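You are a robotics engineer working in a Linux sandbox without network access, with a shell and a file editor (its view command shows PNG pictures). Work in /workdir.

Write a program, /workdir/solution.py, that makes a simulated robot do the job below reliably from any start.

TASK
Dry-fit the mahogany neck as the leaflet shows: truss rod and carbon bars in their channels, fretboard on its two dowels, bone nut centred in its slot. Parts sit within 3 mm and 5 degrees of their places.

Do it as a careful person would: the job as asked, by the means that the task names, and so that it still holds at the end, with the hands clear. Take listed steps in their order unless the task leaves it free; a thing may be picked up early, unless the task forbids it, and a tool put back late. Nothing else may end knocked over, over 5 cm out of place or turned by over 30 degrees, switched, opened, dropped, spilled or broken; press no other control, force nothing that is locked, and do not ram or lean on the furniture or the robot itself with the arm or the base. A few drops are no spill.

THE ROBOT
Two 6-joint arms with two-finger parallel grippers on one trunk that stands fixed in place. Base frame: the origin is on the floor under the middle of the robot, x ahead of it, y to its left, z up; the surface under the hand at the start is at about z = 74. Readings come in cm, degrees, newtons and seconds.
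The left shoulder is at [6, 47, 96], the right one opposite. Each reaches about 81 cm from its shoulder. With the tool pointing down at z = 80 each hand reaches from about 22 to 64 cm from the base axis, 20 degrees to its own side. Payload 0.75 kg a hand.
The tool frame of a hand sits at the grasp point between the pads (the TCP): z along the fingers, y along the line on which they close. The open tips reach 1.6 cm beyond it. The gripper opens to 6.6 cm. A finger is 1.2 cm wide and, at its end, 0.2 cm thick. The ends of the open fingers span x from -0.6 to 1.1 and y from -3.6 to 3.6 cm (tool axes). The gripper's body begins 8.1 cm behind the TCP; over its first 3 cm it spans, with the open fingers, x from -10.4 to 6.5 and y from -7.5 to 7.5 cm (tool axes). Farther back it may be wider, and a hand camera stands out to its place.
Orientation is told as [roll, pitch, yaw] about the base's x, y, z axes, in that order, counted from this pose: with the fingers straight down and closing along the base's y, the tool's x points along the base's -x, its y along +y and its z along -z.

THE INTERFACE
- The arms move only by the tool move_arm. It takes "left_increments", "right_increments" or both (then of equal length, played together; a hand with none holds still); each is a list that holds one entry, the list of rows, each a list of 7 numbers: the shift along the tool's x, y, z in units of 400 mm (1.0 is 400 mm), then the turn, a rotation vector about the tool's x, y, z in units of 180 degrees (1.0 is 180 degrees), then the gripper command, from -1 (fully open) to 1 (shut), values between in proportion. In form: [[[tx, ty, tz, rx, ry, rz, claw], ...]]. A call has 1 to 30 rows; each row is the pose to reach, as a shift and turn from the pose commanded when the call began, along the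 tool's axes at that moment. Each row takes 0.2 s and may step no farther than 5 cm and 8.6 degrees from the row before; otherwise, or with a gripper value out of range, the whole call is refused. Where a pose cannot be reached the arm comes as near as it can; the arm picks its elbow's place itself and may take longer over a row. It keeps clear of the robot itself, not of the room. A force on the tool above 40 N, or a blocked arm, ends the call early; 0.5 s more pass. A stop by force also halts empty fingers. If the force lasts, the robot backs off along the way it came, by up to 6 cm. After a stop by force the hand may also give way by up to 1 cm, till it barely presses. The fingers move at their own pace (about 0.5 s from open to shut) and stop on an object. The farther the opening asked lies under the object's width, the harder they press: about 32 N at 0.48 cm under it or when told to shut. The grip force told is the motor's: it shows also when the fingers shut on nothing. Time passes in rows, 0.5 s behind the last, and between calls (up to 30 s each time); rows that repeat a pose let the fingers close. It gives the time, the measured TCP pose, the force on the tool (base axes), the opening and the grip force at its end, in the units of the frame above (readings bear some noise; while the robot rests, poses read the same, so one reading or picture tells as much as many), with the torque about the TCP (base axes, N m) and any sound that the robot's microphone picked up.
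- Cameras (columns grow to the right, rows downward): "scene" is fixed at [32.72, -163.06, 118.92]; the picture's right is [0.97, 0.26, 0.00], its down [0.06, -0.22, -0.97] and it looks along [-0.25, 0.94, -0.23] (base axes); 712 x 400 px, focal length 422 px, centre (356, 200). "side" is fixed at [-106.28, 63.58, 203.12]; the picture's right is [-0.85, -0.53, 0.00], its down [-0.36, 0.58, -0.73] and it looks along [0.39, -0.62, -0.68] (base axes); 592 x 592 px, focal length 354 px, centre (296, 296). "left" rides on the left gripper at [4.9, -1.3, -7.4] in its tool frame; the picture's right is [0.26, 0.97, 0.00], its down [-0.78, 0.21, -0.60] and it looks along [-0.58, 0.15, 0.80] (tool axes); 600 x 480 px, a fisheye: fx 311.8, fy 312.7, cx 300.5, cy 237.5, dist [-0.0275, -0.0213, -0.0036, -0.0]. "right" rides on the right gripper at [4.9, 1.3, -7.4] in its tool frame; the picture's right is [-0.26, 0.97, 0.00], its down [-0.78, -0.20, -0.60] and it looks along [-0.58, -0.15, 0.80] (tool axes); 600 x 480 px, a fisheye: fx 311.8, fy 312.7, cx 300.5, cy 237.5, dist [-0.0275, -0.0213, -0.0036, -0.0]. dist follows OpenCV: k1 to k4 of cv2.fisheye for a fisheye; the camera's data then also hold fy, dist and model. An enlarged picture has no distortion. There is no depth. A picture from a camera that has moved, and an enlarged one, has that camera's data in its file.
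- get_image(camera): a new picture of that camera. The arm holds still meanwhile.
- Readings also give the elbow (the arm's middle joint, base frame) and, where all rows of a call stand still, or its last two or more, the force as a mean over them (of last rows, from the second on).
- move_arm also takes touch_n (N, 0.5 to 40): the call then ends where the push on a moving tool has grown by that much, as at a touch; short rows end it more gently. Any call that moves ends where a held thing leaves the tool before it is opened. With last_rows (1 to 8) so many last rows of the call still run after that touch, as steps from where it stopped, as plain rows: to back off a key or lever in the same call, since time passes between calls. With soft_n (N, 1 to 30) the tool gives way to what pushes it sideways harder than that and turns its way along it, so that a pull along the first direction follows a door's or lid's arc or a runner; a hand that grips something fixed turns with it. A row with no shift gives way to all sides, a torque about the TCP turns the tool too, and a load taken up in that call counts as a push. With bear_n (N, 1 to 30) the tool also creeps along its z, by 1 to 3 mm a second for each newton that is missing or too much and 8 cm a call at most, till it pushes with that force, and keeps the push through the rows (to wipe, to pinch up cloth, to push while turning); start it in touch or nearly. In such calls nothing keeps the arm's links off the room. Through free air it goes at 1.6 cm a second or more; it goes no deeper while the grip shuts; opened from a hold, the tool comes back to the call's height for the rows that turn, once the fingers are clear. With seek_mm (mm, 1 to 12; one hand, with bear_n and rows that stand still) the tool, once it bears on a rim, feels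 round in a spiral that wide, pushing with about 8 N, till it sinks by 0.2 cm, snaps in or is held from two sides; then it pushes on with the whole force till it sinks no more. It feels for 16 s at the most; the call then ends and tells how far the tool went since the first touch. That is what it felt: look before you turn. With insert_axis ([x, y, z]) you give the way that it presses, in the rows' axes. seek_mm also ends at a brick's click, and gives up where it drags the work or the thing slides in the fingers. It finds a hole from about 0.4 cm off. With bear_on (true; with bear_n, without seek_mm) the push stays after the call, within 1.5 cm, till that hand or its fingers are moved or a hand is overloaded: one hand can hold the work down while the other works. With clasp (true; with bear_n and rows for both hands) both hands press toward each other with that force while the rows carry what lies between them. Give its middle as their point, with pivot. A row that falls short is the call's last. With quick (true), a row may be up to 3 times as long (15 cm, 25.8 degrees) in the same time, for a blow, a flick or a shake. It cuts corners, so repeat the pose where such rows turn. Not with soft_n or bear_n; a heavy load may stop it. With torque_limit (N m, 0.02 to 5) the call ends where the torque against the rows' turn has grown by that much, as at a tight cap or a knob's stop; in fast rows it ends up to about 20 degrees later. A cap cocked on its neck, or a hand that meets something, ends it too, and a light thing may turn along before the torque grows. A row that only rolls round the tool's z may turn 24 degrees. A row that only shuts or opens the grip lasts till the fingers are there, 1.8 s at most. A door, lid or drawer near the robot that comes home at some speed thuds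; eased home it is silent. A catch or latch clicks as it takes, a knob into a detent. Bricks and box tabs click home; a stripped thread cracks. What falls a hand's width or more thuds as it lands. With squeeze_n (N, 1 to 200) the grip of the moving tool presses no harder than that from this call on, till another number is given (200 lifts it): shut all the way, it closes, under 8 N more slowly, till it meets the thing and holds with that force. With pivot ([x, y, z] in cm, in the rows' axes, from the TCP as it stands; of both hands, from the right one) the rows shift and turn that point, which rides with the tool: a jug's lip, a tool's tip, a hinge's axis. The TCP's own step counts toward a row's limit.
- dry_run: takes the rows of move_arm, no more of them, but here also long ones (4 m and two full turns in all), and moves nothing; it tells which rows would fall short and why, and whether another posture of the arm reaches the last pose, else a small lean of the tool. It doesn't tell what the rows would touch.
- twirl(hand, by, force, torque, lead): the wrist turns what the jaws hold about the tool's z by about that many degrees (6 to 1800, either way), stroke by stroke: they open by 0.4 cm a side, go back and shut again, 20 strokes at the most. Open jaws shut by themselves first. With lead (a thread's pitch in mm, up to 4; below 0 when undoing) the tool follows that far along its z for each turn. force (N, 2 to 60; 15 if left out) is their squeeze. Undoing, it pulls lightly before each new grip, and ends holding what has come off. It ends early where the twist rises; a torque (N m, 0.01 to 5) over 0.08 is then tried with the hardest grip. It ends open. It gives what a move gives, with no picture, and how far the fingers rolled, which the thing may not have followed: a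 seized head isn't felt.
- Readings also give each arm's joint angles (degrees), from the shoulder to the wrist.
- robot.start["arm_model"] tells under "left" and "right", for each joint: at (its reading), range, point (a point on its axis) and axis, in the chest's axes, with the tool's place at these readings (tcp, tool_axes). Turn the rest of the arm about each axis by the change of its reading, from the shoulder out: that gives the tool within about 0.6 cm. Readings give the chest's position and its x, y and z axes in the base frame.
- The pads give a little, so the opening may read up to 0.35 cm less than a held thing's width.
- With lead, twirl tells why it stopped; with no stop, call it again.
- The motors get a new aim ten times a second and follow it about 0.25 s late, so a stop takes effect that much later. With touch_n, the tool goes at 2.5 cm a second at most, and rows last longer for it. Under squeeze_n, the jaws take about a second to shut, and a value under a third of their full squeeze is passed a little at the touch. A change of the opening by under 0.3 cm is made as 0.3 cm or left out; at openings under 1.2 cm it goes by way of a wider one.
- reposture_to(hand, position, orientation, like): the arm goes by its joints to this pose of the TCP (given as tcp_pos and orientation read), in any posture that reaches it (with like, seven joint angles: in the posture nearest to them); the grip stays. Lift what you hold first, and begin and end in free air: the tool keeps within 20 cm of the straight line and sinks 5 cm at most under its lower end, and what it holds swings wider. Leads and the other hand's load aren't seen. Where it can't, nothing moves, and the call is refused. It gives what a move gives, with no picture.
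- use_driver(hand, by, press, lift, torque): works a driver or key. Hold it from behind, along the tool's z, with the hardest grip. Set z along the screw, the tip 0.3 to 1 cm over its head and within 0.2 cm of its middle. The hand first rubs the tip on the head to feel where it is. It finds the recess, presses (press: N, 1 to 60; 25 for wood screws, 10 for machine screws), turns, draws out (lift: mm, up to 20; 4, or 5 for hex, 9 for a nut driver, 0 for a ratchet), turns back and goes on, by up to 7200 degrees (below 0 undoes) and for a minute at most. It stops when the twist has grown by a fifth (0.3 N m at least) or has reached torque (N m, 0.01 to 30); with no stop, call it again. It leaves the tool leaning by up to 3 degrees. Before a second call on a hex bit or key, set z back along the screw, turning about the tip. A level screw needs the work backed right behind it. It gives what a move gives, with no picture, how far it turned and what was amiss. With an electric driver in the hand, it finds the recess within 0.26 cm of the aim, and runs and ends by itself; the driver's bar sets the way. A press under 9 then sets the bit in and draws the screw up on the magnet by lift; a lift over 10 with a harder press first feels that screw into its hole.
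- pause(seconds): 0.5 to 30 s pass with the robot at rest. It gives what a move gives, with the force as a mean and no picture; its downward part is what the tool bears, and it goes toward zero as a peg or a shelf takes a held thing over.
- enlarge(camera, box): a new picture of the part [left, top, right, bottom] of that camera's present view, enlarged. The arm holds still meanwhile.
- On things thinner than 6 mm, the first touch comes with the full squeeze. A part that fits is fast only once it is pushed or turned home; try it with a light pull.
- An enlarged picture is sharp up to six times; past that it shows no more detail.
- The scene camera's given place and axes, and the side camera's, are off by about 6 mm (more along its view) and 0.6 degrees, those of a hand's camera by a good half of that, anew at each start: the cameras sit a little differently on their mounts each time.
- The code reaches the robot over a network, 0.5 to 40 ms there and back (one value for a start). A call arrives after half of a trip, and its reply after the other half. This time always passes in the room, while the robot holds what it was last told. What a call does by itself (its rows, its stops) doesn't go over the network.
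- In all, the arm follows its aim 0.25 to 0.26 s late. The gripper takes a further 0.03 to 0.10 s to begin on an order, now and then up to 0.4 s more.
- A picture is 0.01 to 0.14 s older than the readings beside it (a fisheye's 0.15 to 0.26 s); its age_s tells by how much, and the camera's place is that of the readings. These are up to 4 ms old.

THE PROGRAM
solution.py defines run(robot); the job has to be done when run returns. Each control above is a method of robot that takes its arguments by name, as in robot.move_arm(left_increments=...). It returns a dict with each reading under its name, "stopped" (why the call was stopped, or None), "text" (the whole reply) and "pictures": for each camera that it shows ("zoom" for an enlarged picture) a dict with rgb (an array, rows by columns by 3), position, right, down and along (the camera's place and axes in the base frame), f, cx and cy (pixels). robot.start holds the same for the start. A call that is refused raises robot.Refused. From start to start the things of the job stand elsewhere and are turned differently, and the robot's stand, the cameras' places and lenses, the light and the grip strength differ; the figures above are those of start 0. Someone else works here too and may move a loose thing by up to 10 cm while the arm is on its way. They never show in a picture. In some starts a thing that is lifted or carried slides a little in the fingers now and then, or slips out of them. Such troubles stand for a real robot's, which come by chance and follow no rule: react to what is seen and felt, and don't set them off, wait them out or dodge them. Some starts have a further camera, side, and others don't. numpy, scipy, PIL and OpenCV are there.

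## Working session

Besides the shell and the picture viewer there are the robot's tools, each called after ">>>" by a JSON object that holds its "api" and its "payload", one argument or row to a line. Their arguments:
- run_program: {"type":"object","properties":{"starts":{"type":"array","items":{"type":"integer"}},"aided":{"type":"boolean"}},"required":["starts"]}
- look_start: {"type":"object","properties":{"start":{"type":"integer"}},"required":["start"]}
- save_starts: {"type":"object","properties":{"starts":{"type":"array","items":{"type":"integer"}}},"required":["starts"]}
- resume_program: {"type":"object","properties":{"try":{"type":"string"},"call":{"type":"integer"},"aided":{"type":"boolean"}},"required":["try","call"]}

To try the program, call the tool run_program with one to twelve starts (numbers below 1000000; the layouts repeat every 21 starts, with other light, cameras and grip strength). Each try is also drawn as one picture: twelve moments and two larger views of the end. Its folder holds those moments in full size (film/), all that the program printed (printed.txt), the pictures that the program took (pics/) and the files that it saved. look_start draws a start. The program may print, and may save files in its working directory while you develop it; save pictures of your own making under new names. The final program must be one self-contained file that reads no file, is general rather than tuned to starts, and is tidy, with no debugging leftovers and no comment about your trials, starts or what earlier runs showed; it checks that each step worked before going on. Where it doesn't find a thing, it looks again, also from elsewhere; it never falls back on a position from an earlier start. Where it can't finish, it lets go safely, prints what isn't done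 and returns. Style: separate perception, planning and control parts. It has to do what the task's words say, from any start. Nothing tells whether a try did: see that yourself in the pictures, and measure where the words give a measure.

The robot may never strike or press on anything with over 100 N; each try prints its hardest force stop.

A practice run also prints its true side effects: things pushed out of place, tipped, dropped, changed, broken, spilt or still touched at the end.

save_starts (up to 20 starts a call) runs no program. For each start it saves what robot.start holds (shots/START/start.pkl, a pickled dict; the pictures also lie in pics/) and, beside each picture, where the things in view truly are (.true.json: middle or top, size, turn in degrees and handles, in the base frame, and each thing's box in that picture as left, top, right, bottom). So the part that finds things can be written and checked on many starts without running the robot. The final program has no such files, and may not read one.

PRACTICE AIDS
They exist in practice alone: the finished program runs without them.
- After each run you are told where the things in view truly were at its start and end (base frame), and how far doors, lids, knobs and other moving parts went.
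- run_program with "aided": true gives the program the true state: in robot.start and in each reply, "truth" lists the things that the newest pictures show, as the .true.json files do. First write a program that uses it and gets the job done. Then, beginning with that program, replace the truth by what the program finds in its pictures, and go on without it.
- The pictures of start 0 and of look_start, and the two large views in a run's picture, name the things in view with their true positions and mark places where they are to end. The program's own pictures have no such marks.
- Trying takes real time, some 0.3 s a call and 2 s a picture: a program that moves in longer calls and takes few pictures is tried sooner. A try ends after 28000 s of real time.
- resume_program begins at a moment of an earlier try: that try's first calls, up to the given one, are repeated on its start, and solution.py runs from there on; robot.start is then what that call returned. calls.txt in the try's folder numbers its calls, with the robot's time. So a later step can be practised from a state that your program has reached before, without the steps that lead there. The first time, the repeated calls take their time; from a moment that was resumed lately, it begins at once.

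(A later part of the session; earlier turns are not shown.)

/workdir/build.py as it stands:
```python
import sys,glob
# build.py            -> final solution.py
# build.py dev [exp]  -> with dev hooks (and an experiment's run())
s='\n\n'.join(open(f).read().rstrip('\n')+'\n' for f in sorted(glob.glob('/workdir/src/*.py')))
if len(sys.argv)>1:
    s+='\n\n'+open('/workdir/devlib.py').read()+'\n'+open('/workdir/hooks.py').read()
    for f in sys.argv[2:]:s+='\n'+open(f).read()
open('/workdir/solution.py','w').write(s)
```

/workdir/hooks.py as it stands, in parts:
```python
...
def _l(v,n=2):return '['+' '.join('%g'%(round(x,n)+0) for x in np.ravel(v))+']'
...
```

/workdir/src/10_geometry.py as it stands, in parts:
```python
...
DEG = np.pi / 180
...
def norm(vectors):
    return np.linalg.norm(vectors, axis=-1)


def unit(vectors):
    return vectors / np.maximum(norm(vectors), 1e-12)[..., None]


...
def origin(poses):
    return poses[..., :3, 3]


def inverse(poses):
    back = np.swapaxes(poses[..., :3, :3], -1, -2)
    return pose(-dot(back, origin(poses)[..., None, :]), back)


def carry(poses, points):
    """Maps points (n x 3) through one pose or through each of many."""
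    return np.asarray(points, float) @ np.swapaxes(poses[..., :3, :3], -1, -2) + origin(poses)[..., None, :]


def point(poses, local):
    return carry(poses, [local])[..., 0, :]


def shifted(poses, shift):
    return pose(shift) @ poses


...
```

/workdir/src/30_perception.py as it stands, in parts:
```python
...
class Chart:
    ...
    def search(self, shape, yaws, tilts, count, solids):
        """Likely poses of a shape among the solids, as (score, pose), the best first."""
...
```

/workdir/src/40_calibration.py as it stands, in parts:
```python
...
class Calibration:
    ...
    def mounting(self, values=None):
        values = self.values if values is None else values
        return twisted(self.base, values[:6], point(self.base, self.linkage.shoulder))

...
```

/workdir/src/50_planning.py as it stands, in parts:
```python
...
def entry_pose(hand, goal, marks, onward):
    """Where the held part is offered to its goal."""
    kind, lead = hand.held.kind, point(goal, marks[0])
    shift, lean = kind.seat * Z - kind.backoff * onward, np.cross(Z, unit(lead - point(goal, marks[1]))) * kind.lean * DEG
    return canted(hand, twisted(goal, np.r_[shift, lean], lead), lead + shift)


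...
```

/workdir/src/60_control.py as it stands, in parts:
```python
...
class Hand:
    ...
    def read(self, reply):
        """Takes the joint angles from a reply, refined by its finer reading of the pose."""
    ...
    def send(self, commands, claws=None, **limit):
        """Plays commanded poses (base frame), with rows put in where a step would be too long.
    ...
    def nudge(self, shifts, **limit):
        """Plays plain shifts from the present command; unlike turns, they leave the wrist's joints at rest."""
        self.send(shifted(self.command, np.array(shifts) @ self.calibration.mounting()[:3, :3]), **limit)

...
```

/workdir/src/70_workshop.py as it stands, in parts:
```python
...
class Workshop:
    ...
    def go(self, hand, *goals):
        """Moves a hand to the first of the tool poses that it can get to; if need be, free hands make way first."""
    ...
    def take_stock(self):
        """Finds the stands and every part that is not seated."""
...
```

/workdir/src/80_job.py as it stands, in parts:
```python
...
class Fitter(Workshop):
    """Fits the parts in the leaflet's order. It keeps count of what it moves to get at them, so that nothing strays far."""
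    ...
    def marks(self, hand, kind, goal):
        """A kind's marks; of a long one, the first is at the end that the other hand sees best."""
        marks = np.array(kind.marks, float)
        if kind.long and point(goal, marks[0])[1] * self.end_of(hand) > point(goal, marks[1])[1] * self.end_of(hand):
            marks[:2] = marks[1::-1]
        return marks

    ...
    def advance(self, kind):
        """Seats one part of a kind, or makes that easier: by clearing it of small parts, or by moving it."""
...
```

```bash
cd /workdir; cat > exp/hov2.py <<'EOF'
def _seat(self,hand,goal):
    part=hand.held;marks=self.marks(hand,part.kind,goal);onward=unit(point(goal,marks[0])-point(goal,marks[1]))
    entry=entry_pose(hand,goal,marks,onward)
    self.go(hand,shifted(entry,3*Z)@inverse(part.hold))
    aim=hand.command;back=hand.calibration.mounting()[:3,:3].T
    aside=back.T@np.cross(Z,unit(origin(hand.command)-hand.linkage.shoulder))
    M=carry(part.hold,marks);ref=carry(shifted(entry,3*Z),marks)
    def show(tag):
        c=hand.linkage.inverse(hand.command);m=carry(hand.tool,M)-ref
        print(tag,'c-q',_l((c-hand.q)/DEG),'m',_l(m[0]),_l(m[1]))
    paths={'std':((1.2,.1),(2.4,.6),(2.4,.6),(1.6,.3),(.8,0),(.4,0),(.2,0),(0,0)),
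           'slow':((1.2,.1),(2.4,.6),(2.4,.6),(2,.45),(1.6,.3),(1.3,.15),(1,0),(.8,0),(.6,0),(.5,0),(.4,0),(.3,0),(.2,0),(.1,0),(0,0)),
           'fast':((1.2,.1),(2.4,.6),(2.4,.6),(2.4,.3),(1.2,0),(0,0)),
           'gentle':((.4,0),(.8,.1),(1.3,.3),(1.8,.5),(2.2,.6),(2.4,.6),(2.4,.6),(2.2,.5),(1.9,.4),(1.6,.3),(1.2,.15),(.8,0),(.5,0),(.25,0),(.1,0),(0,0))}
    for name,P in paths.items():
        path=np.array([r*Z-o*aside for r,o in P])
        for k in range(7):
            hand.send(shifted(aim,path@back.T));show(name+' %d'%k)
            if k<3:
                for _ in range(3):hand.send([hand.command]);show('      rest')
    print('TRACE');path=np.array([r*Z-o*aside for r,o in paths['std']])
    for p in path:hand.send(shifted(aim,p[None]@back.T));show('  step %.1f'%p[2])
    for k in range(12):hand.nudge([-.1*Z]);show('  down')
    raise KeyboardInterrupt
Fitter.seat=_seat
def _work(self):
    self.take_stock()
    try:self.advance(BOARD_KIND)
    except (Trouble,KeyboardInterrupt) as e:print('Setback',e)
    return []
Fitter.work=_work
EOF
echo /workdir/runs/045_start211/dbg/state_781.pkl > resume.txt; python3 build.py dev exp/hov2.py
```

```text
(no output)
```

>>> {"api": "resume_program", "payload": {
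  "try": "045_start211",
  "call": 781
}}

```text
start 211: the program ran to its end; ended at 1444 s after 115 calls; force stops 0; side effects: nk board is still touched; picture: runs/047_start211/film.png
truly, at the start (base frame, cm): blue truss rod middle [44.2, -4.9, 75.8], turned -94.0 degrees; carbon bar middle [35.9, -4.2, 75.7], turned -94.0 degrees; carbon bar middle [40.1, -4.5, 75.7], turned -94.0 degrees; dotted fretboard middle [64.9, 6.5, 75.7], turned -92.0 degrees; black dowel middle [31.3, 26.9, 74.9], turned 118.0 degrees; black dowel middle [29.8, 5.8, 74.9], turned -135.0 degrees; bone top nut middle [60.1, 15.7, 74.6], turned -104.0 degrees; rod rest middle [40.1, -4.5, 74.8], turned -94.0 degrees; dowel block middle [39.5, 29.0, 75.0], turned -90.0 degrees; mahogany neck middle [53.0, 4.6, 76.0], turned -90.0 degrees; gold speed knob middle [37.7, -37.3, 76.5], turned 90.0 degrees; gold speed knob middle [43.5, -37.3, 76.5], turned 90.0 degrees; thumbwheel post middle [49.3, -37.5, 76.5], turned 90.0 degrees; gold speed knob middle [37.7, -42.5, 76.5], turned 90.0 degrees; cream switch tip middle [43.5, -42.5, 77.0], turned 90.0 degrees; tailpiece stud middle [54.5, -37.5, 76.3], turned 90.0 degrees
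truly, at the end (base frame, cm): blue truss rod middle [53.0, -5.9, 76.6], turned -90.0 degrees; carbon bar middle [54.1, -3.9, 76.7], turned -90.0 degrees; carbon bar middle [51.8, -4.0, 76.7], turned -90.0 degrees; dotted fretboard middle [53.4, -4.5, 80.1], turned -91.0 degrees; bone top nut middle [33.1, 16.6, 74.6], turned 180.0 degrees; mahogany neck middle [53.0, 4.5, 76.0], turned -90.0 degrees; rod rest middle [40.0, -4.5, 74.8], turned -94.0 degrees; fretboard rest middle [64.9, 6.5, 74.7], turned -92.0 degrees; neck leaflet middle [82.3, -8.7, 87.3], turned -85.0 degrees; dowel block middle [39.5, 29.0, 75.0], turned -90.0 degrees; thumbwheel post middle [49.3, -37.5, 76.5], turned 90.0 degrees; gold speed knob middle [43.5, -37.3, 76.5], turned 90.0 degrees; gold speed knob middle [37.7, -37.3, 76.5], turned 90.0 degrees; thumbwheel post middle [49.3, -42.5, 76.5], turned 90.0 degrees; hardware board middle [50.5, -42.5, 75.4], turned -90.0 degrees; brass-saddled bridge middle [59.3, -42.5, 76.4], turned 0.0 degrees
truly, parts that move: brown pickup box lid flap turns from 90 (shut) to 0 (open) degrees: 0 at the start, 0 to 0 on the way, 0 at the end
```

```bash
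cd /workdir; cut -c1-200 runs/047_start211/out.txt | grep -v '  look'
```

```text
[  1 c781 0s] plan fretboard right cost 0.9 tip [0 0.47 -0.03] z [0 0.34 -0.94] y [1 0 0] q [47 42 86 20 36 128] [38 62 41 17 63 123] to (0.00 -8.54 3.40) y-0.0
[  5 c797 19s] measure fretboard sup 0.94/2394 x 0.94/1448 (-12.90 -9.27 2.07) y-5.1 p-0.1 r0.3 d [0.05 -0.09 0.17][-0.1 0.3 -0.7] w 6.60 
      land 19/-15 48/5 6/16 11/16 6/1      land 6/5 8/9 13/-3 16/8 13/12 12/14 3/-3
[  6 c810 34s] gripped 4.96 33N
std 0 c-q [0.29 -0.68 0.86 -0.05 -0.6 -0.41] m [0.82 -0.66 -1.05] [0.34 -0.64 -0.54]
      rest c-q [0.29 -0.68 0.86 -0.08 -0.62 -0.4] m [0.81 -0.66 -1.06] [0.33 -0.64 -0.55]
      rest c-q [0.29 -0.66 0.79 -0.08 -0.59 -0.4] m [0.79 -0.66 -1.08] [0.31 -0.64 -0.56]
      rest c-q [0.28 -0.67 0.8 -0.08 -0.58 -0.4] m [0.79 -0.65 -1.08] [0.31 -0.64 -0.57]
std 1 c-q [0.27 -0.68 1.14 -0.06 -0.72 -0.4] m [0.85 -0.59 -0.86] [0.4 -0.58 -0.42]
      rest c-q [0.26 -0.7 1.03 -0.09 -0.64 -0.38] m [0.81 -0.59 -0.94] [0.37 -0.58 -0.5]
      rest c-q [0.26 -0.7 1.02 -0.09 -0.64 -0.38] m [0.8 -0.59 -0.96] [0.36 -0.58 -0.51]
      rest c-q [0.25 -0.68 0.95 -0.09 -0.61 -0.38] m [0.79 -0.59 -0.97] [0.35 -0.58 -0.51]
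std 2 c-q [0.24 -0.67 0.89 -0.07 -0.68 -0.43] m [0.75 -0.62 -1.04] [0.3 -0.6 -0.52]
      rest c-q [0.23 -0.65 0.81 -0.08 -0.65 -0.43] m [0.73 -0.62 -1.06] [0.28 -0.6 -0.53]
      rest c-q [0.23 -0.63 0.79 -0.08 -0.68 -0.43] m [0.71 -0.63 -1.07] [0.27 -0.61 -0.52]
      rest c-q [0.22 -0.64 0.8 -0.07 -0.68 -0.39] m [0.69 -0.62 -1.07] [0.28 -0.6 -0.52]
std 3 c-q [0.23 -0.67 1.03 -0.08 -0.73 -0.4] m [0.75 -0.58 -0.93] [0.33 -0.56 -0.46]
std 4 c-q [0.22 -0.65 1.13 -0.08 -0.64 -0.52] m [0.87 -0.53 -0.79] [0.35 -0.51 -0.41]
std 5 c-q [0.23 -0.66 0.81 -0.06 -0.46 -0.58] m [0.85 -0.59 -1.04] [0.26 -0.57 -0.57]
std 6 c-q [0.21 -0.66 0.29 -0.07 -0.25 -0.52] m [0.71 -0.67 -1.41] [0.15 -0.65 -0.79]
slow 0 c-q [0.2 -0.6 1.04 -0.08 -0.61 -0.48] m [0.82 -0.52 -0.79] [0.34 -0.51 -0.41]
      rest c-q [0.2 -0.61 1.03 -0.08 -0.61 -0.48] m [0.81 -0.52 -0.82] [0.34 -0.51 -0.42]
      rest c-q [0.18 -0.61 1.03 -0.05 -0.62 -0.49] m [0.79 -0.52 -0.84] [0.33 -0.51 -0.42]
      rest c-q [0.18 -0.59 0.93 -0.05 -0.55 -0.48] m [0.79 -0.52 -0.86] [0.32 -0.51 -0.44]
slow 1 c-q [0.17 -0.52 0.92 -0.08 -0.69 -0.49] m [0.73 -0.53 -0.82] [0.29 -0.51 -0.37]
      rest c-q [0.16 -0.52 0.92 -0.08 -0.69 -0.49] m [0.72 -0.52 -0.82] [0.28 -0.5 -0.37]
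      rest c-q [0.16 -0.53 0.92 -0.08 -0.68 -0.49] m [0.71 -0.52 -0.83] [0.28 -0.5 -0.38]
      rest c-q [0.15 -0.53 0.91 -0.07 -0.69 -0.5] m [0.7 -0.52 -0.84] [0.27 -0.5 -0.39]
slow 2 c-q [0.26 -0.6 1 -0.04 -0.65 -0.5] m [0.87 -0.6 -0.85] [0.35 -0.58 -0.41]
      rest c-q [0.26 -0.58 0.94 -0.07 -0.64 -0.49] m [0.85 -0.6 -0.86] [0.33 -0.59 -0.42]
      rest c-q [0.26 -0.58 0.93 -0.07 -0.64 -0.49] m [0.84 -0.6 -0.88] [0.32 -0.59 -0.43]
      rest c-q [0.25 -0.59 0.92 -0.07 -0.64 -0.49] m [0.83 -0.6 -0.9] [0.32 -0.59 -0.44]
slow 3 c-q [0.23 -0.6 0.51 -0.06 -0.45 -0.5] m [0.74 -0.66 -1.21] [0.21 -0.64 -0.63]
slow 4 c-q [0.21 -0.57 0.77 -0.06 -0.62 -0.49] m [0.75 -0.6 -0.99] [0.26 -0.58 -0.48]
slow 5 c-q [0.21 -0.51 0.83 -0.07 -0.63 -0.46] m [0.76 -0.57 -0.86] [0.3 -0.56 -0.4]
slow 6 c-q [0.18 -0.54 1.16 -0.06 -0.72 -0.51] m [0.82 -0.49 -0.65] [0.36 -0.48 -0.29]
fast 0 c-q [0.18 -0.55 1.13 -0.05 -0.64 -0.6] m [0.87 -0.49 -0.68] [0.33 -0.48 -0.32]
      rest c-q [0.17 -0.52 1.04 -0.05 -0.56 -0.6] m [0.87 -0.48 -0.69] [0.32 -0.47 -0.34]
      rest c-q [0.17 -0.53 1.04 -0.05 -0.56 -0.56] m [0.85 -0.48 -0.7] [0.33 -0.46 -0.34]
      rest c-q [0.17 -0.54 1.03 -0.05 -0.57 -0.55] m [0.84 -0.49 -0.73] [0.33 -0.47 -0.36]
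fast 1 c-q [0.19 -0.49 1.91 -0.07 -1.13 -0.61] m [0.96 -0.37 -0.08] [0.49 -0.36 0.09]
      rest c-q [0.18 -0.48 1.81 -0.07 -1.04 -0.6] m [0.95 -0.37 -0.12] [0.48 -0.36 0.05]
      rest c-q [0.16 -0.51 1.82 -0.06 -1.05 -0.61] m [0.93 -0.36 -0.16] [0.47 -0.35 0.03]
      rest c-q [0.16 -0.54 1.84 -0.06 -1.06 -0.61] m [0.92 -0.36 -0.19] [0.46 -0.35 0.01]
fast 2 c-q [0.16 -0.72 0.55 -0.05 -0.51 -0.57] m [0.66 -0.63 -1.35] [0.14 -0.61 -0.7]
      rest c-q [0.16 -0.72 0.55 -0.05 -0.51 -0.57] m [0.66 -0.63 -1.35] [0.14 -0.61 -0.7]
      rest c-q [0.16 -0.68 0.48 -0.06 -0.48 -0.51] m [0.63 -0.63 -1.35] [0.14 -0.61 -0.71]
      rest c-q [0.15 -0.67 0.29 -0.07 -0.39 -0.5] m [0.58 -0.65 -1.46] [0.1 -0.63 -0.78]
fast 3 c-q [0.17 -0.65 0.7 -0.07 -0.5 -0.45] m [0.68 -0.57 -1.12] [0.24 -0.55 -0.59]
fast 4 c-q [0.17 -0.62 0.37 -0.06 -0.23 -0.41] m [0.68 -0.6 -1.27] [0.21 -0.58 -0.72]
fast 5 c-q [0.2 -0.65 -0.27 -0.05 -0.07 -0.37] m [0.53 -0.77 -1.8] [0.06 -0.75 -1.01]
fast 6 c-q [0.28 -0.51 1.21 -0.09 -0.75 -0.47] m [0.93 -0.55 -0.57] [0.42 -0.54 -0.25]
gentle 0 c-q [0.27 -0.45 1.51 -0.07 -0.88 -0.47] m [0.98 -0.48 -0.28] [0.5 -0.48 -0.06]
      rest c-q [0.26 -0.47 1.5 -0.06 -0.87 -0.48] m [0.97 -0.48 -0.32] [0.49 -0.47 -0.08]
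      rest c-q [0.25 -0.48 1.48 -0.06 -0.88 -0.48] m [0.95 -0.48 -0.34] [0.48 -0.47 -0.09]
      rest c-q [0.23 -0.5 1.49 -0.06 -0.86 -0.49] m [0.93 -0.46 -0.36] [0.47 -0.45 -0.11]
gentle 1 c-q [0.27 -0.54 0.64 -0.08 -0.54 -0.5] m [0.8 -0.66 -1.02] [0.26 -0.64 -0.51]
      rest c-q [0.27 -0.54 0.64 -0.08 -0.54 -0.5] m [0.8 -0.66 -1.02] [0.26 -0.64 -0.51]
      rest c-q [0.25 -0.55 0.67 -0.06 -0.58 -0.51] m [0.78 -0.65 -1.03] [0.25 -0.63 -0.5]
      rest c-q [0.25 -0.55 0.68 -0.06 -0.59 -0.47] m [0.76 -0.65 -1.03] [0.27 -0.63 -0.5]
gentle 2 c-q [0.24 -0.53 0.79 -0.04 -0.5 -0.49] m [0.85 -0.6 -0.89] [0.32 -0.58 -0.44]
      rest c-q [0.24 -0.54 0.78 -0.04 -0.5 -0.49] m [0.84 -0.59 -0.91] [0.31 -0.58 -0.46]
      rest c-q [0.23 -0.55 0.77 -0.04 -0.5 -0.49] m [0.82 -0.59 -0.94] [0.3 -0.58 -0.47]
      rest c-q [0.22 -0.53 0.71 -0.05 -0.47 -0.49] m [0.81 -0.6 -0.95] [0.29 -0.58 -0.48]
gentle 3 c-q [0.25 -0.53 0.61 -0.06 -0.57 -0.46] m [0.75 -0.66 -1.06] [0.25 -0.64 -0.51]
gentle 4 c-q [0.24 -0.5 0.61 -0.03 -0.5 -0.47] m [0.78 -0.64 -1.01] [0.27 -0.62 -0.49]
gentle 5 c-q [0.25 -0.48 1.01 -0.05 -0.58 -0.47] m [0.9 -0.55 -0.65] [0.39 -0.53 -0.3]
gentle 6 c-q [0.24 -0.44 1.31 -0.07 -0.87 -0.42] m [0.86 -0.51 -0.43] [0.45 -0.5 -0.13]
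TRACE
  step 1.2 c-q [0.13 -0.94 0 -0.21 -0.31 -0.05] m [0.33 -0.75 -0.79] [0.17 -0.73 0.03]
  step 2.4 c-q [-0.3 -1.04 -0.39 -0.24 -0.15 0.02] m [0.07 -0.81 0.01] [0.27 -0.78 0.96]
  step 2.4 c-q [-0.29 -1.01 -0.31 -0.25 -0.29 0.01] m [0.06 -0.82 0.09] [0.27 -0.78 1.04]
  step 1.6 c-q [0 -1 0.37 -0.23 -0.35 -0.06] m [0.42 -0.7 -0.16] [0.35 -0.68 0.52]
  step 0.8 c-q [0.26 -0.76 1.25 -0.16 -0.86 -0.1] m [0.68 -0.56 -0.08] [0.46 -0.55 0.35]
  step 0.4 c-q [0.24 -0.57 1.18 -0.13 -0.84 -0.25] m [0.73 -0.54 -0.29] [0.43 -0.52 0.09]
  step 0.2 c-q [0.24 -0.48 1.34 -0.11 -0.92 -0.32] m [0.81 -0.5 -0.27] [0.46 -0.49 0.05]
  step 0.0 c-q [0.24 -0.43 1.01 -0.06 -0.71 -0.43] m [0.83 -0.56 -0.63] [0.38 -0.54 -0.25]
  down c-q [0.24 -0.39 1.12 -0.05 -0.78 -0.47] m [0.86 -0.54 -0.61] [0.4 -0.52 -0.27]
  down c-q [0.21 -0.39 0.76 -0.03 -0.42 -0.56] m [0.88 -0.54 -0.91] [0.32 -0.53 -0.54]
  down c-q [0.2 -0.33 0.77 -0.02 -0.51 -0.59] m [0.87 -0.54 -0.95] [0.3 -0.53 -0.57]
  down c-q [0.19 -0.28 0.83 0 -0.55 -0.53] m [0.86 -0.52 -0.94] [0.35 -0.51 -0.59]
  down c-q [0.2 -0.22 0.89 0.02 -0.69 -0.56] m [0.87 -0.54 -0.96] [0.35 -0.52 -0.59]
  down c-q [0.21 -0.18 0.99 0 -0.85 -0.59] m [0.85 -0.54 -0.97] [0.34 -0.52 -0.61]
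  down c-q [0.2 -0.15 0.53 -0.01 -0.47 -0.56] m [0.83 -0.57 -1.29] [0.28 -0.55 -0.9]
  down c-q [0.19 -0.09 0.58 -0.01 -0.51 -0.54] m [0.83 -0.54 -1.28] [0.31 -0.53 -0.93]
  down c-q [0.19 -0.04 0.65 0 -0.62 -0.58] m [0.83 -0.54 -1.29] [0.31 -0.52 -0.94]
  down c-q [0.19 0.01 0.71 -0.01 -0.74 -0.56] m [0.81 -0.54 -1.31] [0.31 -0.52 -0.96]
  down c-q [0.17 0.06 0.81 -0.01 -0.72 -0.6] m [0.86 -0.48 -1.25] [0.34 -0.47 -0.98]
  down c-q [0.18 -0.14 0.74 -0.01 -0.8 -0.63] m [0.77 -0.56 -1.71] [0.25 -0.55 -1.27]
Setback 
All parts are seated.
[  6 c896 130s] END
```

```bash
cd /workdir; cat > exp/st1.py <<'EOF'
import glob,re,numpy as np
for f in sorted(glob.glob('/workdir/runs/04[2345]_start*/out.txt')):
    L=open(f).read().split('\n');cur=None;rows=[]
    for l in L:
        m=re.search(r'plan (.*?) (left|right) cost ([\d.]+).* z \[(.*?)\] y .* q \[(.*?)\] \[(.*?)\] to \((.*?)\)',l)
        if m:
            cur=None
            if m[1]=='fretboard' and m[7].startswith('0.00 -8.54'):cur=dict(q=m[6],z=m[4],land=[],g=False,d=[]);rows.append(cur)
        elif cur is not None:
            if 'gripped' in l:cur['g']=True
            elif cur['g'] and 'land' in l:
                for seg in l.split('land')[1:]:cur['land'].append([int(x) for x in re.findall(r'\d+/(-?\d+)',seg)])
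            elif cur['g'] and 'measure fretboard' in l:cur['d'].append(float(re.search(r' d \[(.*?)\]',l)[1].split()[2]))
            elif 'Setback' in l:cur['S']=l[9:50];cur=None
    s=int(f.split('start')[1].split('/')[0])
    for r in rows:
        a=np.concatenate(r['land']) if r['land'] else np.zeros(1)
        print('L%-2d'%(s%21),s,'q',' '.join(r['q'].split()[1:3]),'z',r['z'].split()[1],'n',len(a),'low %d high %d'%(a.max(),a.min()),'slid',np.cumsum(r['d']).round(2).min(initial=0),r.get('S',''))
EOF
python3 exp/st1.py | sort -k5,5n
```

```text
L7  238 q 66 37 z 0.5 n 19 low 48 high -76 slid -0.03 
L7  280 q 66 37 z 0.5 n 13 low 19 high -83 slid -0.4 
L7  301 q 64 39 z 0.34 n 27 low 45 high -59 slid 0.0 
L1  148 q 62 41 z 0.34 n 1 low 0 high 0 slid 0.0 the fretboard is not where it should be.
L1  148 q 62 41 z 0.34 n 1 low 28 high 28 slid -0.25 the right arm stopped: right hand out of 
L1  148 q 62 41 z 0.34 n 9 low 64 high -71 slid 0.0 the right arm stopped: stopped in row 8 (
L1  211 q 62 41 z 0.34 n 26 low 89 high -95 slid -0.33 the right arm stopped: stopped in row 8 (
L4  130 q 61 41 z 0.17 n 9 low 18 high -27 slid 0.0 
L6  195 q 62 41 z 0.34 n 1 low 0 high 0 slid 0.0 the fretboard is not where it should be.
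L6  195 q 62 41 z 0.34 n 33 low 69 high -59 slid 0.0 
L6  216 q 63 41 z 0.34 n 18 low 91 high -88 slid -0.01 
L1  211 q 62 42 z 0.34 n 20 low 106 high -69 slid 0.0 
L1  232 q 62 42 z 0.34 n 28 low 117 high -341 slid -0.28 the right arm stopped: stopped in row 7 (
L4  193 q 58 49 z 0.34 n 1 low 0 high 0 slid 0.0 the right arm stopped: stopped in row 1 (
L4  193 q 58 49 z 0.34 n 10 low 36 high -69 slid -0.01 
L6  132 q 60 49 z 0.5 n 22 low 57 high -130 slid -0.02 
L4  214 q 58 50 z 0.34 n 16 low 20 high -141 slid 0.0 
L5  215 q 56 51 z 0 n 29 low 30 high -64 slid 0.0 
L2  107 q 56 52 z 0 n 29 low 31 high -140 slid 0.0 
L2  191 q 55 53 z 0 n 23 low 39 high -118 slid 0.0 
L2  212 q 55 53 z 0 n 14 low 10 high -45 slid 0.0 
L17 206 q 54 56 z 0 n 9 low 14 high -44 slid 0.0 
L5  131 q 54 56 z 0.17 n 12 low 14 high -41 slid 0.0 
L16 121 q 51 61 z 0 n 11 low 27 high -37 slid 0.0 
L5  110 q 51 65 z 0.34 n 43 low 39 high -218 slid 0.0 the right arm stopped: stopped in row 11 
L8  218 q 46 72 z 0 n 9 low 50 high -73 slid 0.0 
L0  189 q 43 78 z 0.17 n 24 low 24 high -147 slid 0.0 
L18 123 q 41 82 z 0.17 n 19 low 21 high -145 slid 0.0 
L0  126 q 41 85 z 0.34 n 27 low 30 high -226 slid 0.0 
L0  189 q 41 85 z 0.34 n 1 low 0 high 0 slid 0.0 the held thing left the tool (injected).
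L0  210 q 41 85 z 0.34 n 29 low 41 high -226 slid -0.5 
L0  126 q 40 86 z 0.34 n 1 low 0 high 0 slid 0.0 the held thing left the tool (injected).
L13 202 q 38 88 z 0.17 n 10 low 22 high -40 slid 0.0 
L8  134 q 43 89 z 0.62 n 1 low 0 high 0 slid 0.0 the held thing left the tool (injected).
L8  218 q 42 89 z 0.62 n 52 low 24 high -188 slid -0.11 the right arm stopped: stopped in row 2 (
L12 117 q 37 90 z 0.17 n 6 low 5 high -45 slid 0.0 
L3  108 q 35 92 z 0 n 11 low 29 high -74 slid -0.09 
L3  129 q 35 92 z 0 n 8 low 16 high -48 slid -0.04 
L3  129 q 35 93 z 0 n 1 low 0 high 0 slid 0.0 the held thing left the tool (injected).
L13 202 q 36 94 z 0.34 n 1 low 0 high 0 slid 0.0 the held thing left the tool (injected).
L3  129 q 35 94 z 0 n 1 low 0 high 0 slid -0.01 the held thing left the tool (injected).
L10 115 q 35 95 z 0.34 n 58 low 43 high -201 slid -0.1 
L13 139 q 36 95 z 0.34 n 1 low 0 high 0 slid 0.0 the held thing left the tool (injected).
L10 220 q 35 96 z 0.34 n 11 low 33 high -73 slid 0.0 
L20 125 q 32 103 z 0.34 n 25 low 36 high -167 slid -0.05 
```

```bash
cd /workdir; cat slips.py | head -30; cat > exp/st2.py <<'EOF'
import glob,re,numpy as np
for f in sorted(glob.glob('/workdir/runs/04[25]_start*/out.txt'),key=lambda f:int(f.split('start')[1].split('/')[0])%21):
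    L=open(f).read().split('\n');held=False;o=[];k=0
    for l in L:
        if 'gripped' in l:held=True;k=0
        elif ' plan ' in l or 'Setback' in l:held=False
        if 'left the tool' in l and 'HALT' in l:o.append('OUT(%s,%d)'%(nm[:5],k))
        m=re.search(r'measure (.*?) sup.* d \[(.*?)\]\[(.*?)\] w ([\d.]+)',l)
        if m:
            nm=m[1]
            if held:
                if k==0:w0=float(m[4])
                k+=1;d=np.array(m[2].split(),float)
                if abs(float(m[4])-w0)<.3 and np.linalg.norm(d)>.24:o.append('%s#%d%s'%(nm[:5],k,d.tolist()))
    s=int(f.split('start')[1].split('/')[0]);print('L%d'%(s%21),s,*o)
EOF
python3 exp/st2.py | cut -c1-420
```

```text
import glob,re,sys
for f in sorted(glob.glob('runs/0[3-9][0-9]_start*/out.txt')):
    run=f.split('/')[1]
    if int(run[:3])<int(sys.argv[1]):continue
    L=[l.rstrip() for l in open(f) if not re.match(r'\s+(land|sank)',l) and '  look' not in l and '  cand' not in l]
    if not any('plan ' in l for l in L):continue
    kind=None;n=0
    for i,l in enumerate(L):
        m=re.search(r'\] plan (truss rod|carbon bar|dowel|fretboard|nut)',l)
        if m:kind=m.group(1)
        if l.startswith('Setback') and ('left the tool' in l or 'lost its' in l):
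            prev=L[i-1][L[i-1].find('tip'):] if 'HALT' in L[i-1] else 'lost'
            before=L[i-2 if 'HALT' in L[i-1] else i-1]
            nxt=next((x for x in L[i:] if re.search(r'(measure|inspect) '+kind,x)),'')
            print(run,kind,prev,'after',before[before.find(']')+2:][:16],'->',nxt[nxt.find(' T[' ):] if nxt else None, '|',L[-2][:20])
L0 210 carbo#3[0.02, 0.02, 0.35] carbo#4[-0.05, 0.38, -0.25] carbo#5[0.01, -0.37, 0.02] fretb#2[0.04, -0.21, -0.21] fretb#7[0.0, -0.21, -0.2] nut#1[0.15, -0.02, -0.2]
L1 211 fretb#1[0.25, -0.52, -2.14] fretb#2[-0.01, -0.26, -0.19] OUT(fretb,4)
L1 232 carbo#5[0.03, -0.02, 0.34] carbo#9[0.04, 0.02, 0.29] nut#1[0.1, 0.02, -0.27] fretb#1[0.1, -0.04, -1.02] fretb#2[-0.04, -0.27, -0.27] OUT(fretb,3)
L1 127 OUT(truss,1)
L2 212 dowel#1[-0.03, -0.01, 0.24] fretb#1[-0.07, -0.12, -0.84]
L2 107 fretb#1[-0.09, -0.08, -0.24]
L3 108 carbo#1[-0.02, -0.01, 0.26]
L4 130
L4 214 fretb#1[0.5, 0.02, -0.93]
L5 215 fretb#1[-0.13, 0.07, -0.61]
L5 110 OUT(fretb,0) OUT(fretb,9)
L6 216 carbo#1[0.05, 0.0, 0.24] fretb#1[0.86, 0.35, -2.37]
L7 280 carbo#5[-0.02, 0.1, 0.3] carbo#6[0.0, -0.05, -0.25] fretb#3[0.03, -0.39, -0.44]
L7 259 truss#4[0.0, 0.29, 0.12] truss#5[-0.05, -0.28, 0.04]
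L7 133 carbo#9[-0.07, 0.03, 0.23] carbo#15[-0.05, 0.14, 0.19]
L7 112
L7 301 carbo#1[0.03, -0.22, 0.12] OUT(fretb,0)
L8 218 OUT(fretb,18) nut#1[0.26, -0.12, 0.0]
L10 220 OUT(truss,0) OUT(truss,0)
L10 115 carbo#1[0.03, 0.16, 0.22]
L12 117
L16 121 carbo#3[-0.01, 0.29, 0.01]
L18 123 carbo#1[0.06, -0.04, 0.3] carbo#1[0.0, -0.07, 0.24]
L20 125
```

```bash
cd /workdir; for r in 045_start210 045_start280 045_start218; do echo == $r; grep -v '  look' runs/$r/out.txt | awk '/plan fretboard.*to .0.00 -8.54/{f=1} f' | grep -v cand | cut -c1-230 | awk '/plan nut/{exit} {print}' | head -48; done
```

```text
== 045_start210
[230 c758 1835s] plan fretboard right cost 1.3 tip [-0.01 0.47 -0.16] z [0.05 0.34 -0.94] y [1 0 0.05] q [15 65 40 22 68 98] [18 41 85 27 47 93] to (0.00 -8.54 3.40) y-0.0
[234 c775 1858s] measure fretboard sup 0.94/2534 x 0.93/1497 (10.36 -7.99 1.63) y1.2 p-0.0 r0.4 d [-0.01 0 0][0 0.4 0] w 6.60 T[10.4 -7.9 1.7] y1 t0
      land 11/-17 20/-25 8/-19 9/-6      land 27/16 7/13 7/9 4/3
[235 c784 1868s] gripped 4.96 33N
[239 c799 1895s] measure fretboard sup 0.96/1651 x 0.95/971 (-0.40 -8.51 5.28) y0.3 p-1.6 r1.0 d [0.03 0.05 -0.03][0.3 0.3 -0.1] w 4.96 T[-0.5 -8.5 5.2] y0 t2
      land 15/-38 60/-79 17/-14 20/15 28/15
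[243 c816 1930s] measure fretboard sup 0.91/1757 x 0.88/1028 (-0.10 -8.74 4.39) y-0.3 p1.2 r-3.3 d [0.04 -0.21 -0.21][2.3 -2.7 0.1] w 4.96 T[-0.2 -8.7 4.3] y0 t4
      land 30/-81 51/-55 24/-14
[247 c830 1951s] measure fretboard sup 0.91/1777 x 0.88/1032 (-0.14 -8.48 4.69) y-0.3 p-1.2 r-1.0 d [0 -0.02 -0.01][-0.1 -0.1 0] w 4.96 T[-0.3 -8.4 4.6] y0 t2
      land 25/-10 12/-13 8/-6 8/-10 9/8 8/-6 5/-16
[248 c836 1964s] hover [0.01 -0.02 0.2] [0.05 -0.01 0.31] [0.03 -0.02 0.18]
[252 c849 1992s] measure fretboard sup 0.91/1896 x 0.88/1117 (-0.14 -8.47 3.78) y0.5 p0.5 r-0.9 d [-0.05 0 -0.05][1.9 -0.1 0.1] w 4.96 T[-0.3 -8.4 3.7] y1 t1
[253 c849 1992s] OFFSETS [-0.34 0.09 0.6] [0.05 0.09 0.21] [-0.14 0.05 0.34]
[257 c861 2028s] measure fretboard sup 0.93/1925 x 0.91/1201 (0.22 -8.44 3.77) y0.1 p0.4 r-0.9 d [0.01 -0.01 0][-0.3 0.2 0] w 4.96 T[0.1 -8.4 3.7] y0 t2
[258 c861 2028s] OFFSETS [0.18 0.11 0.56] [0.27 0.11 0.24] [0.23 0.1 0.33]
[259 c861 2028s] OFFSETS [0.18 0.11 0.56] [0.27 0.11 0.24] [0.23 0.1 0.33]
      land 6/-41 100/-226 24/36 13/34
[263 c878 2055s] measure fretboard sup 0.94/1728 x 0.92/1025 (-0.17 -8.48 4.54) y-0.0 p-0.3 r-1.9 d [-0.01 0.01 0][0.5 0 0] w 4.96 T[-0.2 -8.5 4.5] y0 t2
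      land 11/41 11/-29 11/22 7/17 8/24 7/13 4/13 5/23 25/10 6/-10
[264 c887 2074s] hover [-0.1 -0.01 0.2] [-0.03 -0.01 0.25] [-0.06 -0.02 0.1]
[268 c899 2106s] measure fretboard sup 0.92/1874 x 0.89/1187 (-0.12 -8.55 3.81) y0.3 p0.4 r-2.6 d [0 -0.21 -0.2][1.6 -0.7 0] w 4.94 T[-0.2 -8.5 3.7] y0 t3
[269 c899 2106s] OFFSETS [-0.23 -0.01 0.6] [0.01 0 0.33] [-0.1 -0.03 0.29]
[273 c911 2138s] measure fretboard sup 0.92/1959 x 0.89/1228 (0.13 -8.53 3.56) y0.2 p-0.1 r-1.1 d [0.02 -0.02 0.1][-0.7 1.7 0.2] w 4.94 T[0 -8.5 3.5] y0 t2
[274 c911 2138s] OFFSETS [0.07 0.01 0.15] [0.2 0.01 0.22] [0.14 0 0.11]
[278 c926 2157s] measure fretboard sup 0.92/2411 x 0.89/1522 (0.03 -8.50 3.45) y0.2 p-0.0 r0.4 d [0.03 0.04 0.05][0 0.4 0.2] w 6.04 T[0 -8.5 3.4] y0 t0
[279 c926 2157s] OFFSETS [-0.04 0.04 0.03] [0.1 0.04 0.05] [0.03 0.03 0.06]
== 045_start280
[408 c1586 3188s] plan fretboard right cost 2.0 tip [0 0.44 0.05] z [0 0.5 -0.87] y [1 0 0] q [13 51 67 28 46 121] [13 66 37 29 75 98] to (0.00 -8.54 3.40) y-0.0
[412 c1602 3209s] measure fretboard sup 0.92/2265 x 0.93/1301 (0.29 -10.96 3.45) y-32.9 p-0.0 r0.1 d [-0.01 0.01 0.02][0 0.1 0] w 6.09 T[0.3 -10.9 3.4] y-33 t0
      land 12/11 73/-16 13/23 16/13 14/-25 11/2      land 5/4
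[413 c1610 3218s] gripped 4.96 26N
[417 c1623 3235s] measure fretboard sup 0.89/1532 x 0.86/873 (0.02 -8.88 5.61) y0.5 p-1.7 r0.2 d [-0.02 -0.02 0.02][0 0.1 0.6] w 4.96 T[0 -8.9 5.6] y0 t2
      land 18/-56 16/-59 17/-44 14/-83 6/19
[421 c1639 3256s] measure fretboard sup 0.89/1511 x 0.84/871 (-0.18 -8.43 4.64) y0.0 p-1.0 r-0.8 d [-0.02 0.01 0.02][0 0.1 -0.1] w 4.96 T[-0.1 -8.4 4.6] y0 t1
      land 18/-12 15/-22 20/-18 6/-11 6/17 17/16 9/-7 1/12
[422 c1646 3273s] hover [0.01 -0.01 0.09] [0.01 -0.01 0.12] [0.01 -0.01 0.03]
[426 c1659 3309s] measure fretboard sup 0.80/1738 x 0.69/1005 (-0.12 -8.60 3.49) y0.0 p-0.1 r-1.3 d [0.03 -0.39 -0.44][0.9 0 -0.1] w 4.96 T[-0.1 -8.6 3.5] y0 t1
[427 c1659 3309s] OFFSETS [-0.12 -0.06 0.1] [-0.11 -0.06 0.14] [-0.12 -0.06 0.03]
[431 c1673 3323s] measure fretboard sup 0.85/2249 x 0.78/1313 (-0.05 -8.54 3.47) y0.0 p-0.0 r0.6 d [-0.05 0 0.07][0 0.6 0] w 6.05 T[-0.1 -8.6 3.4] y0 t0
[432 c1673 3323s] OFFSETS [-0.07 0 0.05] [-0.04 0 0.06] [-0.05 0 0.09]
== 045_start218
[189 c658 1554s] plan fretboard right cost 2.4 tip [-0.02 -0.6 -0.02] z [0.04 0.62 -0.79] y [1 0 0.05] q [17 67 42 39 58 91] [12 42 89 50 50 61] to (0.00 -8.54 3.40) y-0.0
[193 c674 1578s] measure fretboard sup 0.97/2636 x 0.96/1576 (11.41 -1.00 1.64) y-7.8 p0.0 r0.4 d [-0.02 -0.07 -0.03][0.1 0.2 -0.1] w 6.60 T[11.4 -0.9 1.7] y-8 t0
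      land 15/15 54/-30 37/21 15/9 10/12      land 10/9 5/-6 7/10 5/4
[194 c684 1589s] gripped 5.01 29N
[198 c700 1616s] measure fretboard sup 0.93/1958 x 0.92/1171 (-0.40 -8.73 5.53) y0.2 p-1.4 r0.6 d [-0.03 -0.07 -0.1][0 0.4 0.4] w 5.01 T[-0.4 -8.8 5.5] y0 t1
      land 31/-63 25/-26 19/-27 12/-15 2/7
[202 c717 1638s] measure fretboard sup 0.92/2002 x 0.90/1208 (-0.14 -8.34 4.72) y-0.0 p-1.1 r-1.1 d [-0.01 0.02 0][0 -0.1 0] w 5.01 T[-0.2 -8.4 4.7] y0 t2
      land 19/-18 20/-5 10/9 4/15 4/-9
[203 c721 1645s] hover [0.03 -0.04 0.1] [0.01 -0.03 0.24] [0.02 -0.03 0.13]
[207 c734 1669s] measure fretboard sup 0.91/2003 x 0.90/1210 (-0.09 -8.33 3.86) y0.2 p-0.8 r-1.0 d [-0.01 0.01 0.02][0.7 -0.1 0.1] w 5.01 T[-0.1 -8.4 3.8] y0 t2
[208 c734 1669s] OFFSETS [-0.15 0.21 0.2] [-0.02 0.22 0.76] [-0.08 0.2 0.42]
[209 c734 1669s] OFFSETS [-0.15 0.21 0.2] [-0.02 0.22 0.76] [-0.08 0.2 0.42]
      land 14/-21 60/-174 47/-38 27/-29 16/22
[213 c753 1696s] measure fretboard sup 0.92/2015 x 0.91/1210 (-0.15 -8.43 4.65) y-0.2 p-1.1 r-1.5 d [0.01 -0.01 -0.01][0.1 0 0] w 5.01 T[-0.2 -8.5 4.6] y0 t2
      land 30/-13 16/10 4/-14 4/10 7/10 16/-25 6/13 6/22 5/-14
[214 c761 1711s] hover [0.12 -0.13 0.18] [0.07 -0.13 0.29] [0.09 -0.13 0.14]
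[218 c774 1738s] measure fretboard sup 0.91/2018 x 0.91/1224 (-0.01 -8.31 3.79) y0.0 p-0.5 r-1.5 d [-0.03 0 0.01][0.8 -0.3 0.1] w 5.01 T[0 -8.4 3.7] y0 t2
[219 c774 1738s] OFFSETS [-0.01 0.22 0.23] [0.01 0.22 0.6] [0 0.22 0.32]
[223 c787 1766s] measure fretboard sup 0.91/2049 x 0.91/1246 (0.08 -8.34 3.68) y0.1 p-0.3 r-1.8 d [0 0.01 0][0.2 0 0] w 5.01 T[0.1 -8.4 3.6] y0 t2
[224 c787 1766s] OFFSETS [0.07 0.2 0.2] [0.11 0.2 0.42] [0.09 0.19 0.2]
[228 c800 1791s] measure fretboard sup 0.92/2052 x 0.91/1247 (0.10 -8.36 3.66) y-0.0 p-0.1 r-1.7 d [-0.01 -0.01 0.01][0 0 -0.1] w 5.01 T[0.1 -8.5 3.6] y0 t2
[229 c800 1791s] OFFSETS [0.12 0.18 0.25] [0.1 0.18 0.34] [0.11 0.18 0.19]
[233 c813 1819s] measure fretboard sup 0.91/2055 x 0.91/1248 (0.10 -8.38 3.67) y-0.0 p-0.1 r-1.9 d [-0.01 0 0][0 -0.1 0] w 5.01 T[0.1 -8.5 3.6] y0 t2
[234 c813 1820s] OFFSETS [0.11 0.16 0.27] [0.1 0.16 0.36] [0.11 0.16 0.19]
[235 c813 1820s] OFFSETS [0.11 0.16 0.27] [0.1 0.16 0.36] [0.11 0.16 0.19]
      land 16/-44 66/-155 44/-44 16/-27 17/-43 4/-15
[239 c833 1848s] measure fretboard sup 0.92/2021 x 0.91/1216 (-0.08 -8.45 4.70) y0.0 p-1.0 r-1.7 d [0.03 -0.04 -0.04][0 0.2 0] w 5.01 T[-0.1 -8.6 4.7] y0 t2
      land 27/-21 19/15 5/13 3/12
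[240 c836 1854s] hover [0 -0.22 0.09] [0.01 -0.22 0.16] [0.01 -0.22 0.03]
[244 c849 1880s] measure fretboard sup 0.92/2033 x 0.90/1235 (-0.07 -8.34 3.77) y0.0 p-0.6 r-1.6 d [0 0.02 0.05][0.7 -0.2 0] w 5.01 T[-0.1 -8.5 3.7] y0 t2
[245 c849 1880s] OFFSETS [-0.07 0.2 0.18] [-0.06 0.2 0.61] [-0.06 0.2 0.3]
[249 c862 1909s] measure fretboard sup 0.92/2043 x 0.91/1238 (0.09 -8.35 3.67) y0.0 p-0.3 r-2.0 d [-0.02 0.01 -0.01][0.3 -0.2 0] w 5.01 T[0.1 -8.5 3.6] y0 t2
[250 c862 1909s] OFFSETS [0.08 0.19 0.2] [0.11 0.19 0.42] [0.1 0.19 0.18]
[254 c875 1936s] measure fretboard sup 0.91/2050 x 0.91/1246 (0.11 -8.37 3.70) y0.0 p-0.2 r-2.0 d [-0.01 0.01 0.02][0 -0.1 0] w 5.01 T[0.1 -8.5 3.6] y0 t2
[255 c875 1936s] OFFSETS [0.11 0.17 0.27] [0.13 0.17 0.41] [0.13 0.16 0.21]
[259 c888 1963s] measure fretboard sup 0.92/2047 x 0.91/1245 (0.14 -8.37 3.68) y0.1 p-0.0 r-1.9 d [0 -0.02 -0.01][0 0.1 0] w 5.01 T[0.1 -8.5 3.6] y0 t2
[260 c888 1963s] OFFSETS [0.13 0.17 0.31] [0.18 0.17 0.34] [0.16 0.16 0.2]
[261 c888 1963s] OFFSETS [0.13 0.17 0.31] [0.18 0.17 0.34] [0.16 0.16 0.2]
      land 8/-35 82/-188 15/-18 12/-14 8/-12
[265 c907 1994s] measure fretboard sup 0.92/2035 x 0.91/1232 (-0.08 -8.31 4.77) y0.0 p-1.0 r-1.7 d [0.01 0.02 0.02][0.1 0.1 0] w 5.01 T[-0.1 -8.5 4.7] y0 t2
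      land 48/-29 26/24 7/-12 20/12 19/-12 20/14 11/11 11/8 9/-13 4/-17
[266 c916 2012s] hover [-0.05 -0.23 0.24] [0 -0.23 0.32] [-0.03 -0.24 0.2]
[270 c929 2038s] measure fretboard sup 0.92/2017 x 0.91/1217 (-0.09 -8.41 3.94) y0.2 p-0.9 r-1.2 d [0.01 -0.01 -0.01][0.5 0.1 0] w 5.01 T[-0.1 -8.6 3.9] y0 t2
[271 c929 2038s] OFFSETS [-0.17 0.13 0.25] [-0.01 0.14 0.88] [-0.09 0.12 0.49]
[275 c942 2068s] measure fretboard sup 0.92/2046 x 0.91/1243 (0.10 -8.39 3.66) y-0.0 p-0.0 r-1.7 d [-0.01 -0.02 -0.01][0.5 -0.2 0] w 5.01 T[0.1 -8.5 3.6] y0 t2
[276 c942 2068s] OFFSETS [0.11 0.15 0.29] [0.11 0.15 0.3] [0.11 0.15 0.18]
[280 c955 2097s] measure fretboard sup 0.92/2065 x 0.91/1255 (0.12 -8.37 3.69) y-0.0 p0.1 r-1.8 d [-0.04 0 0.05][0 -0.1 0] w 5.01 T[0.1 -8.5 3.6] y0 t2
[281 c955 2097s] OFFSETS [0.13 0.18 0.38] [0.13 0.18 0.28] [0.13 0.18 0.22]
```

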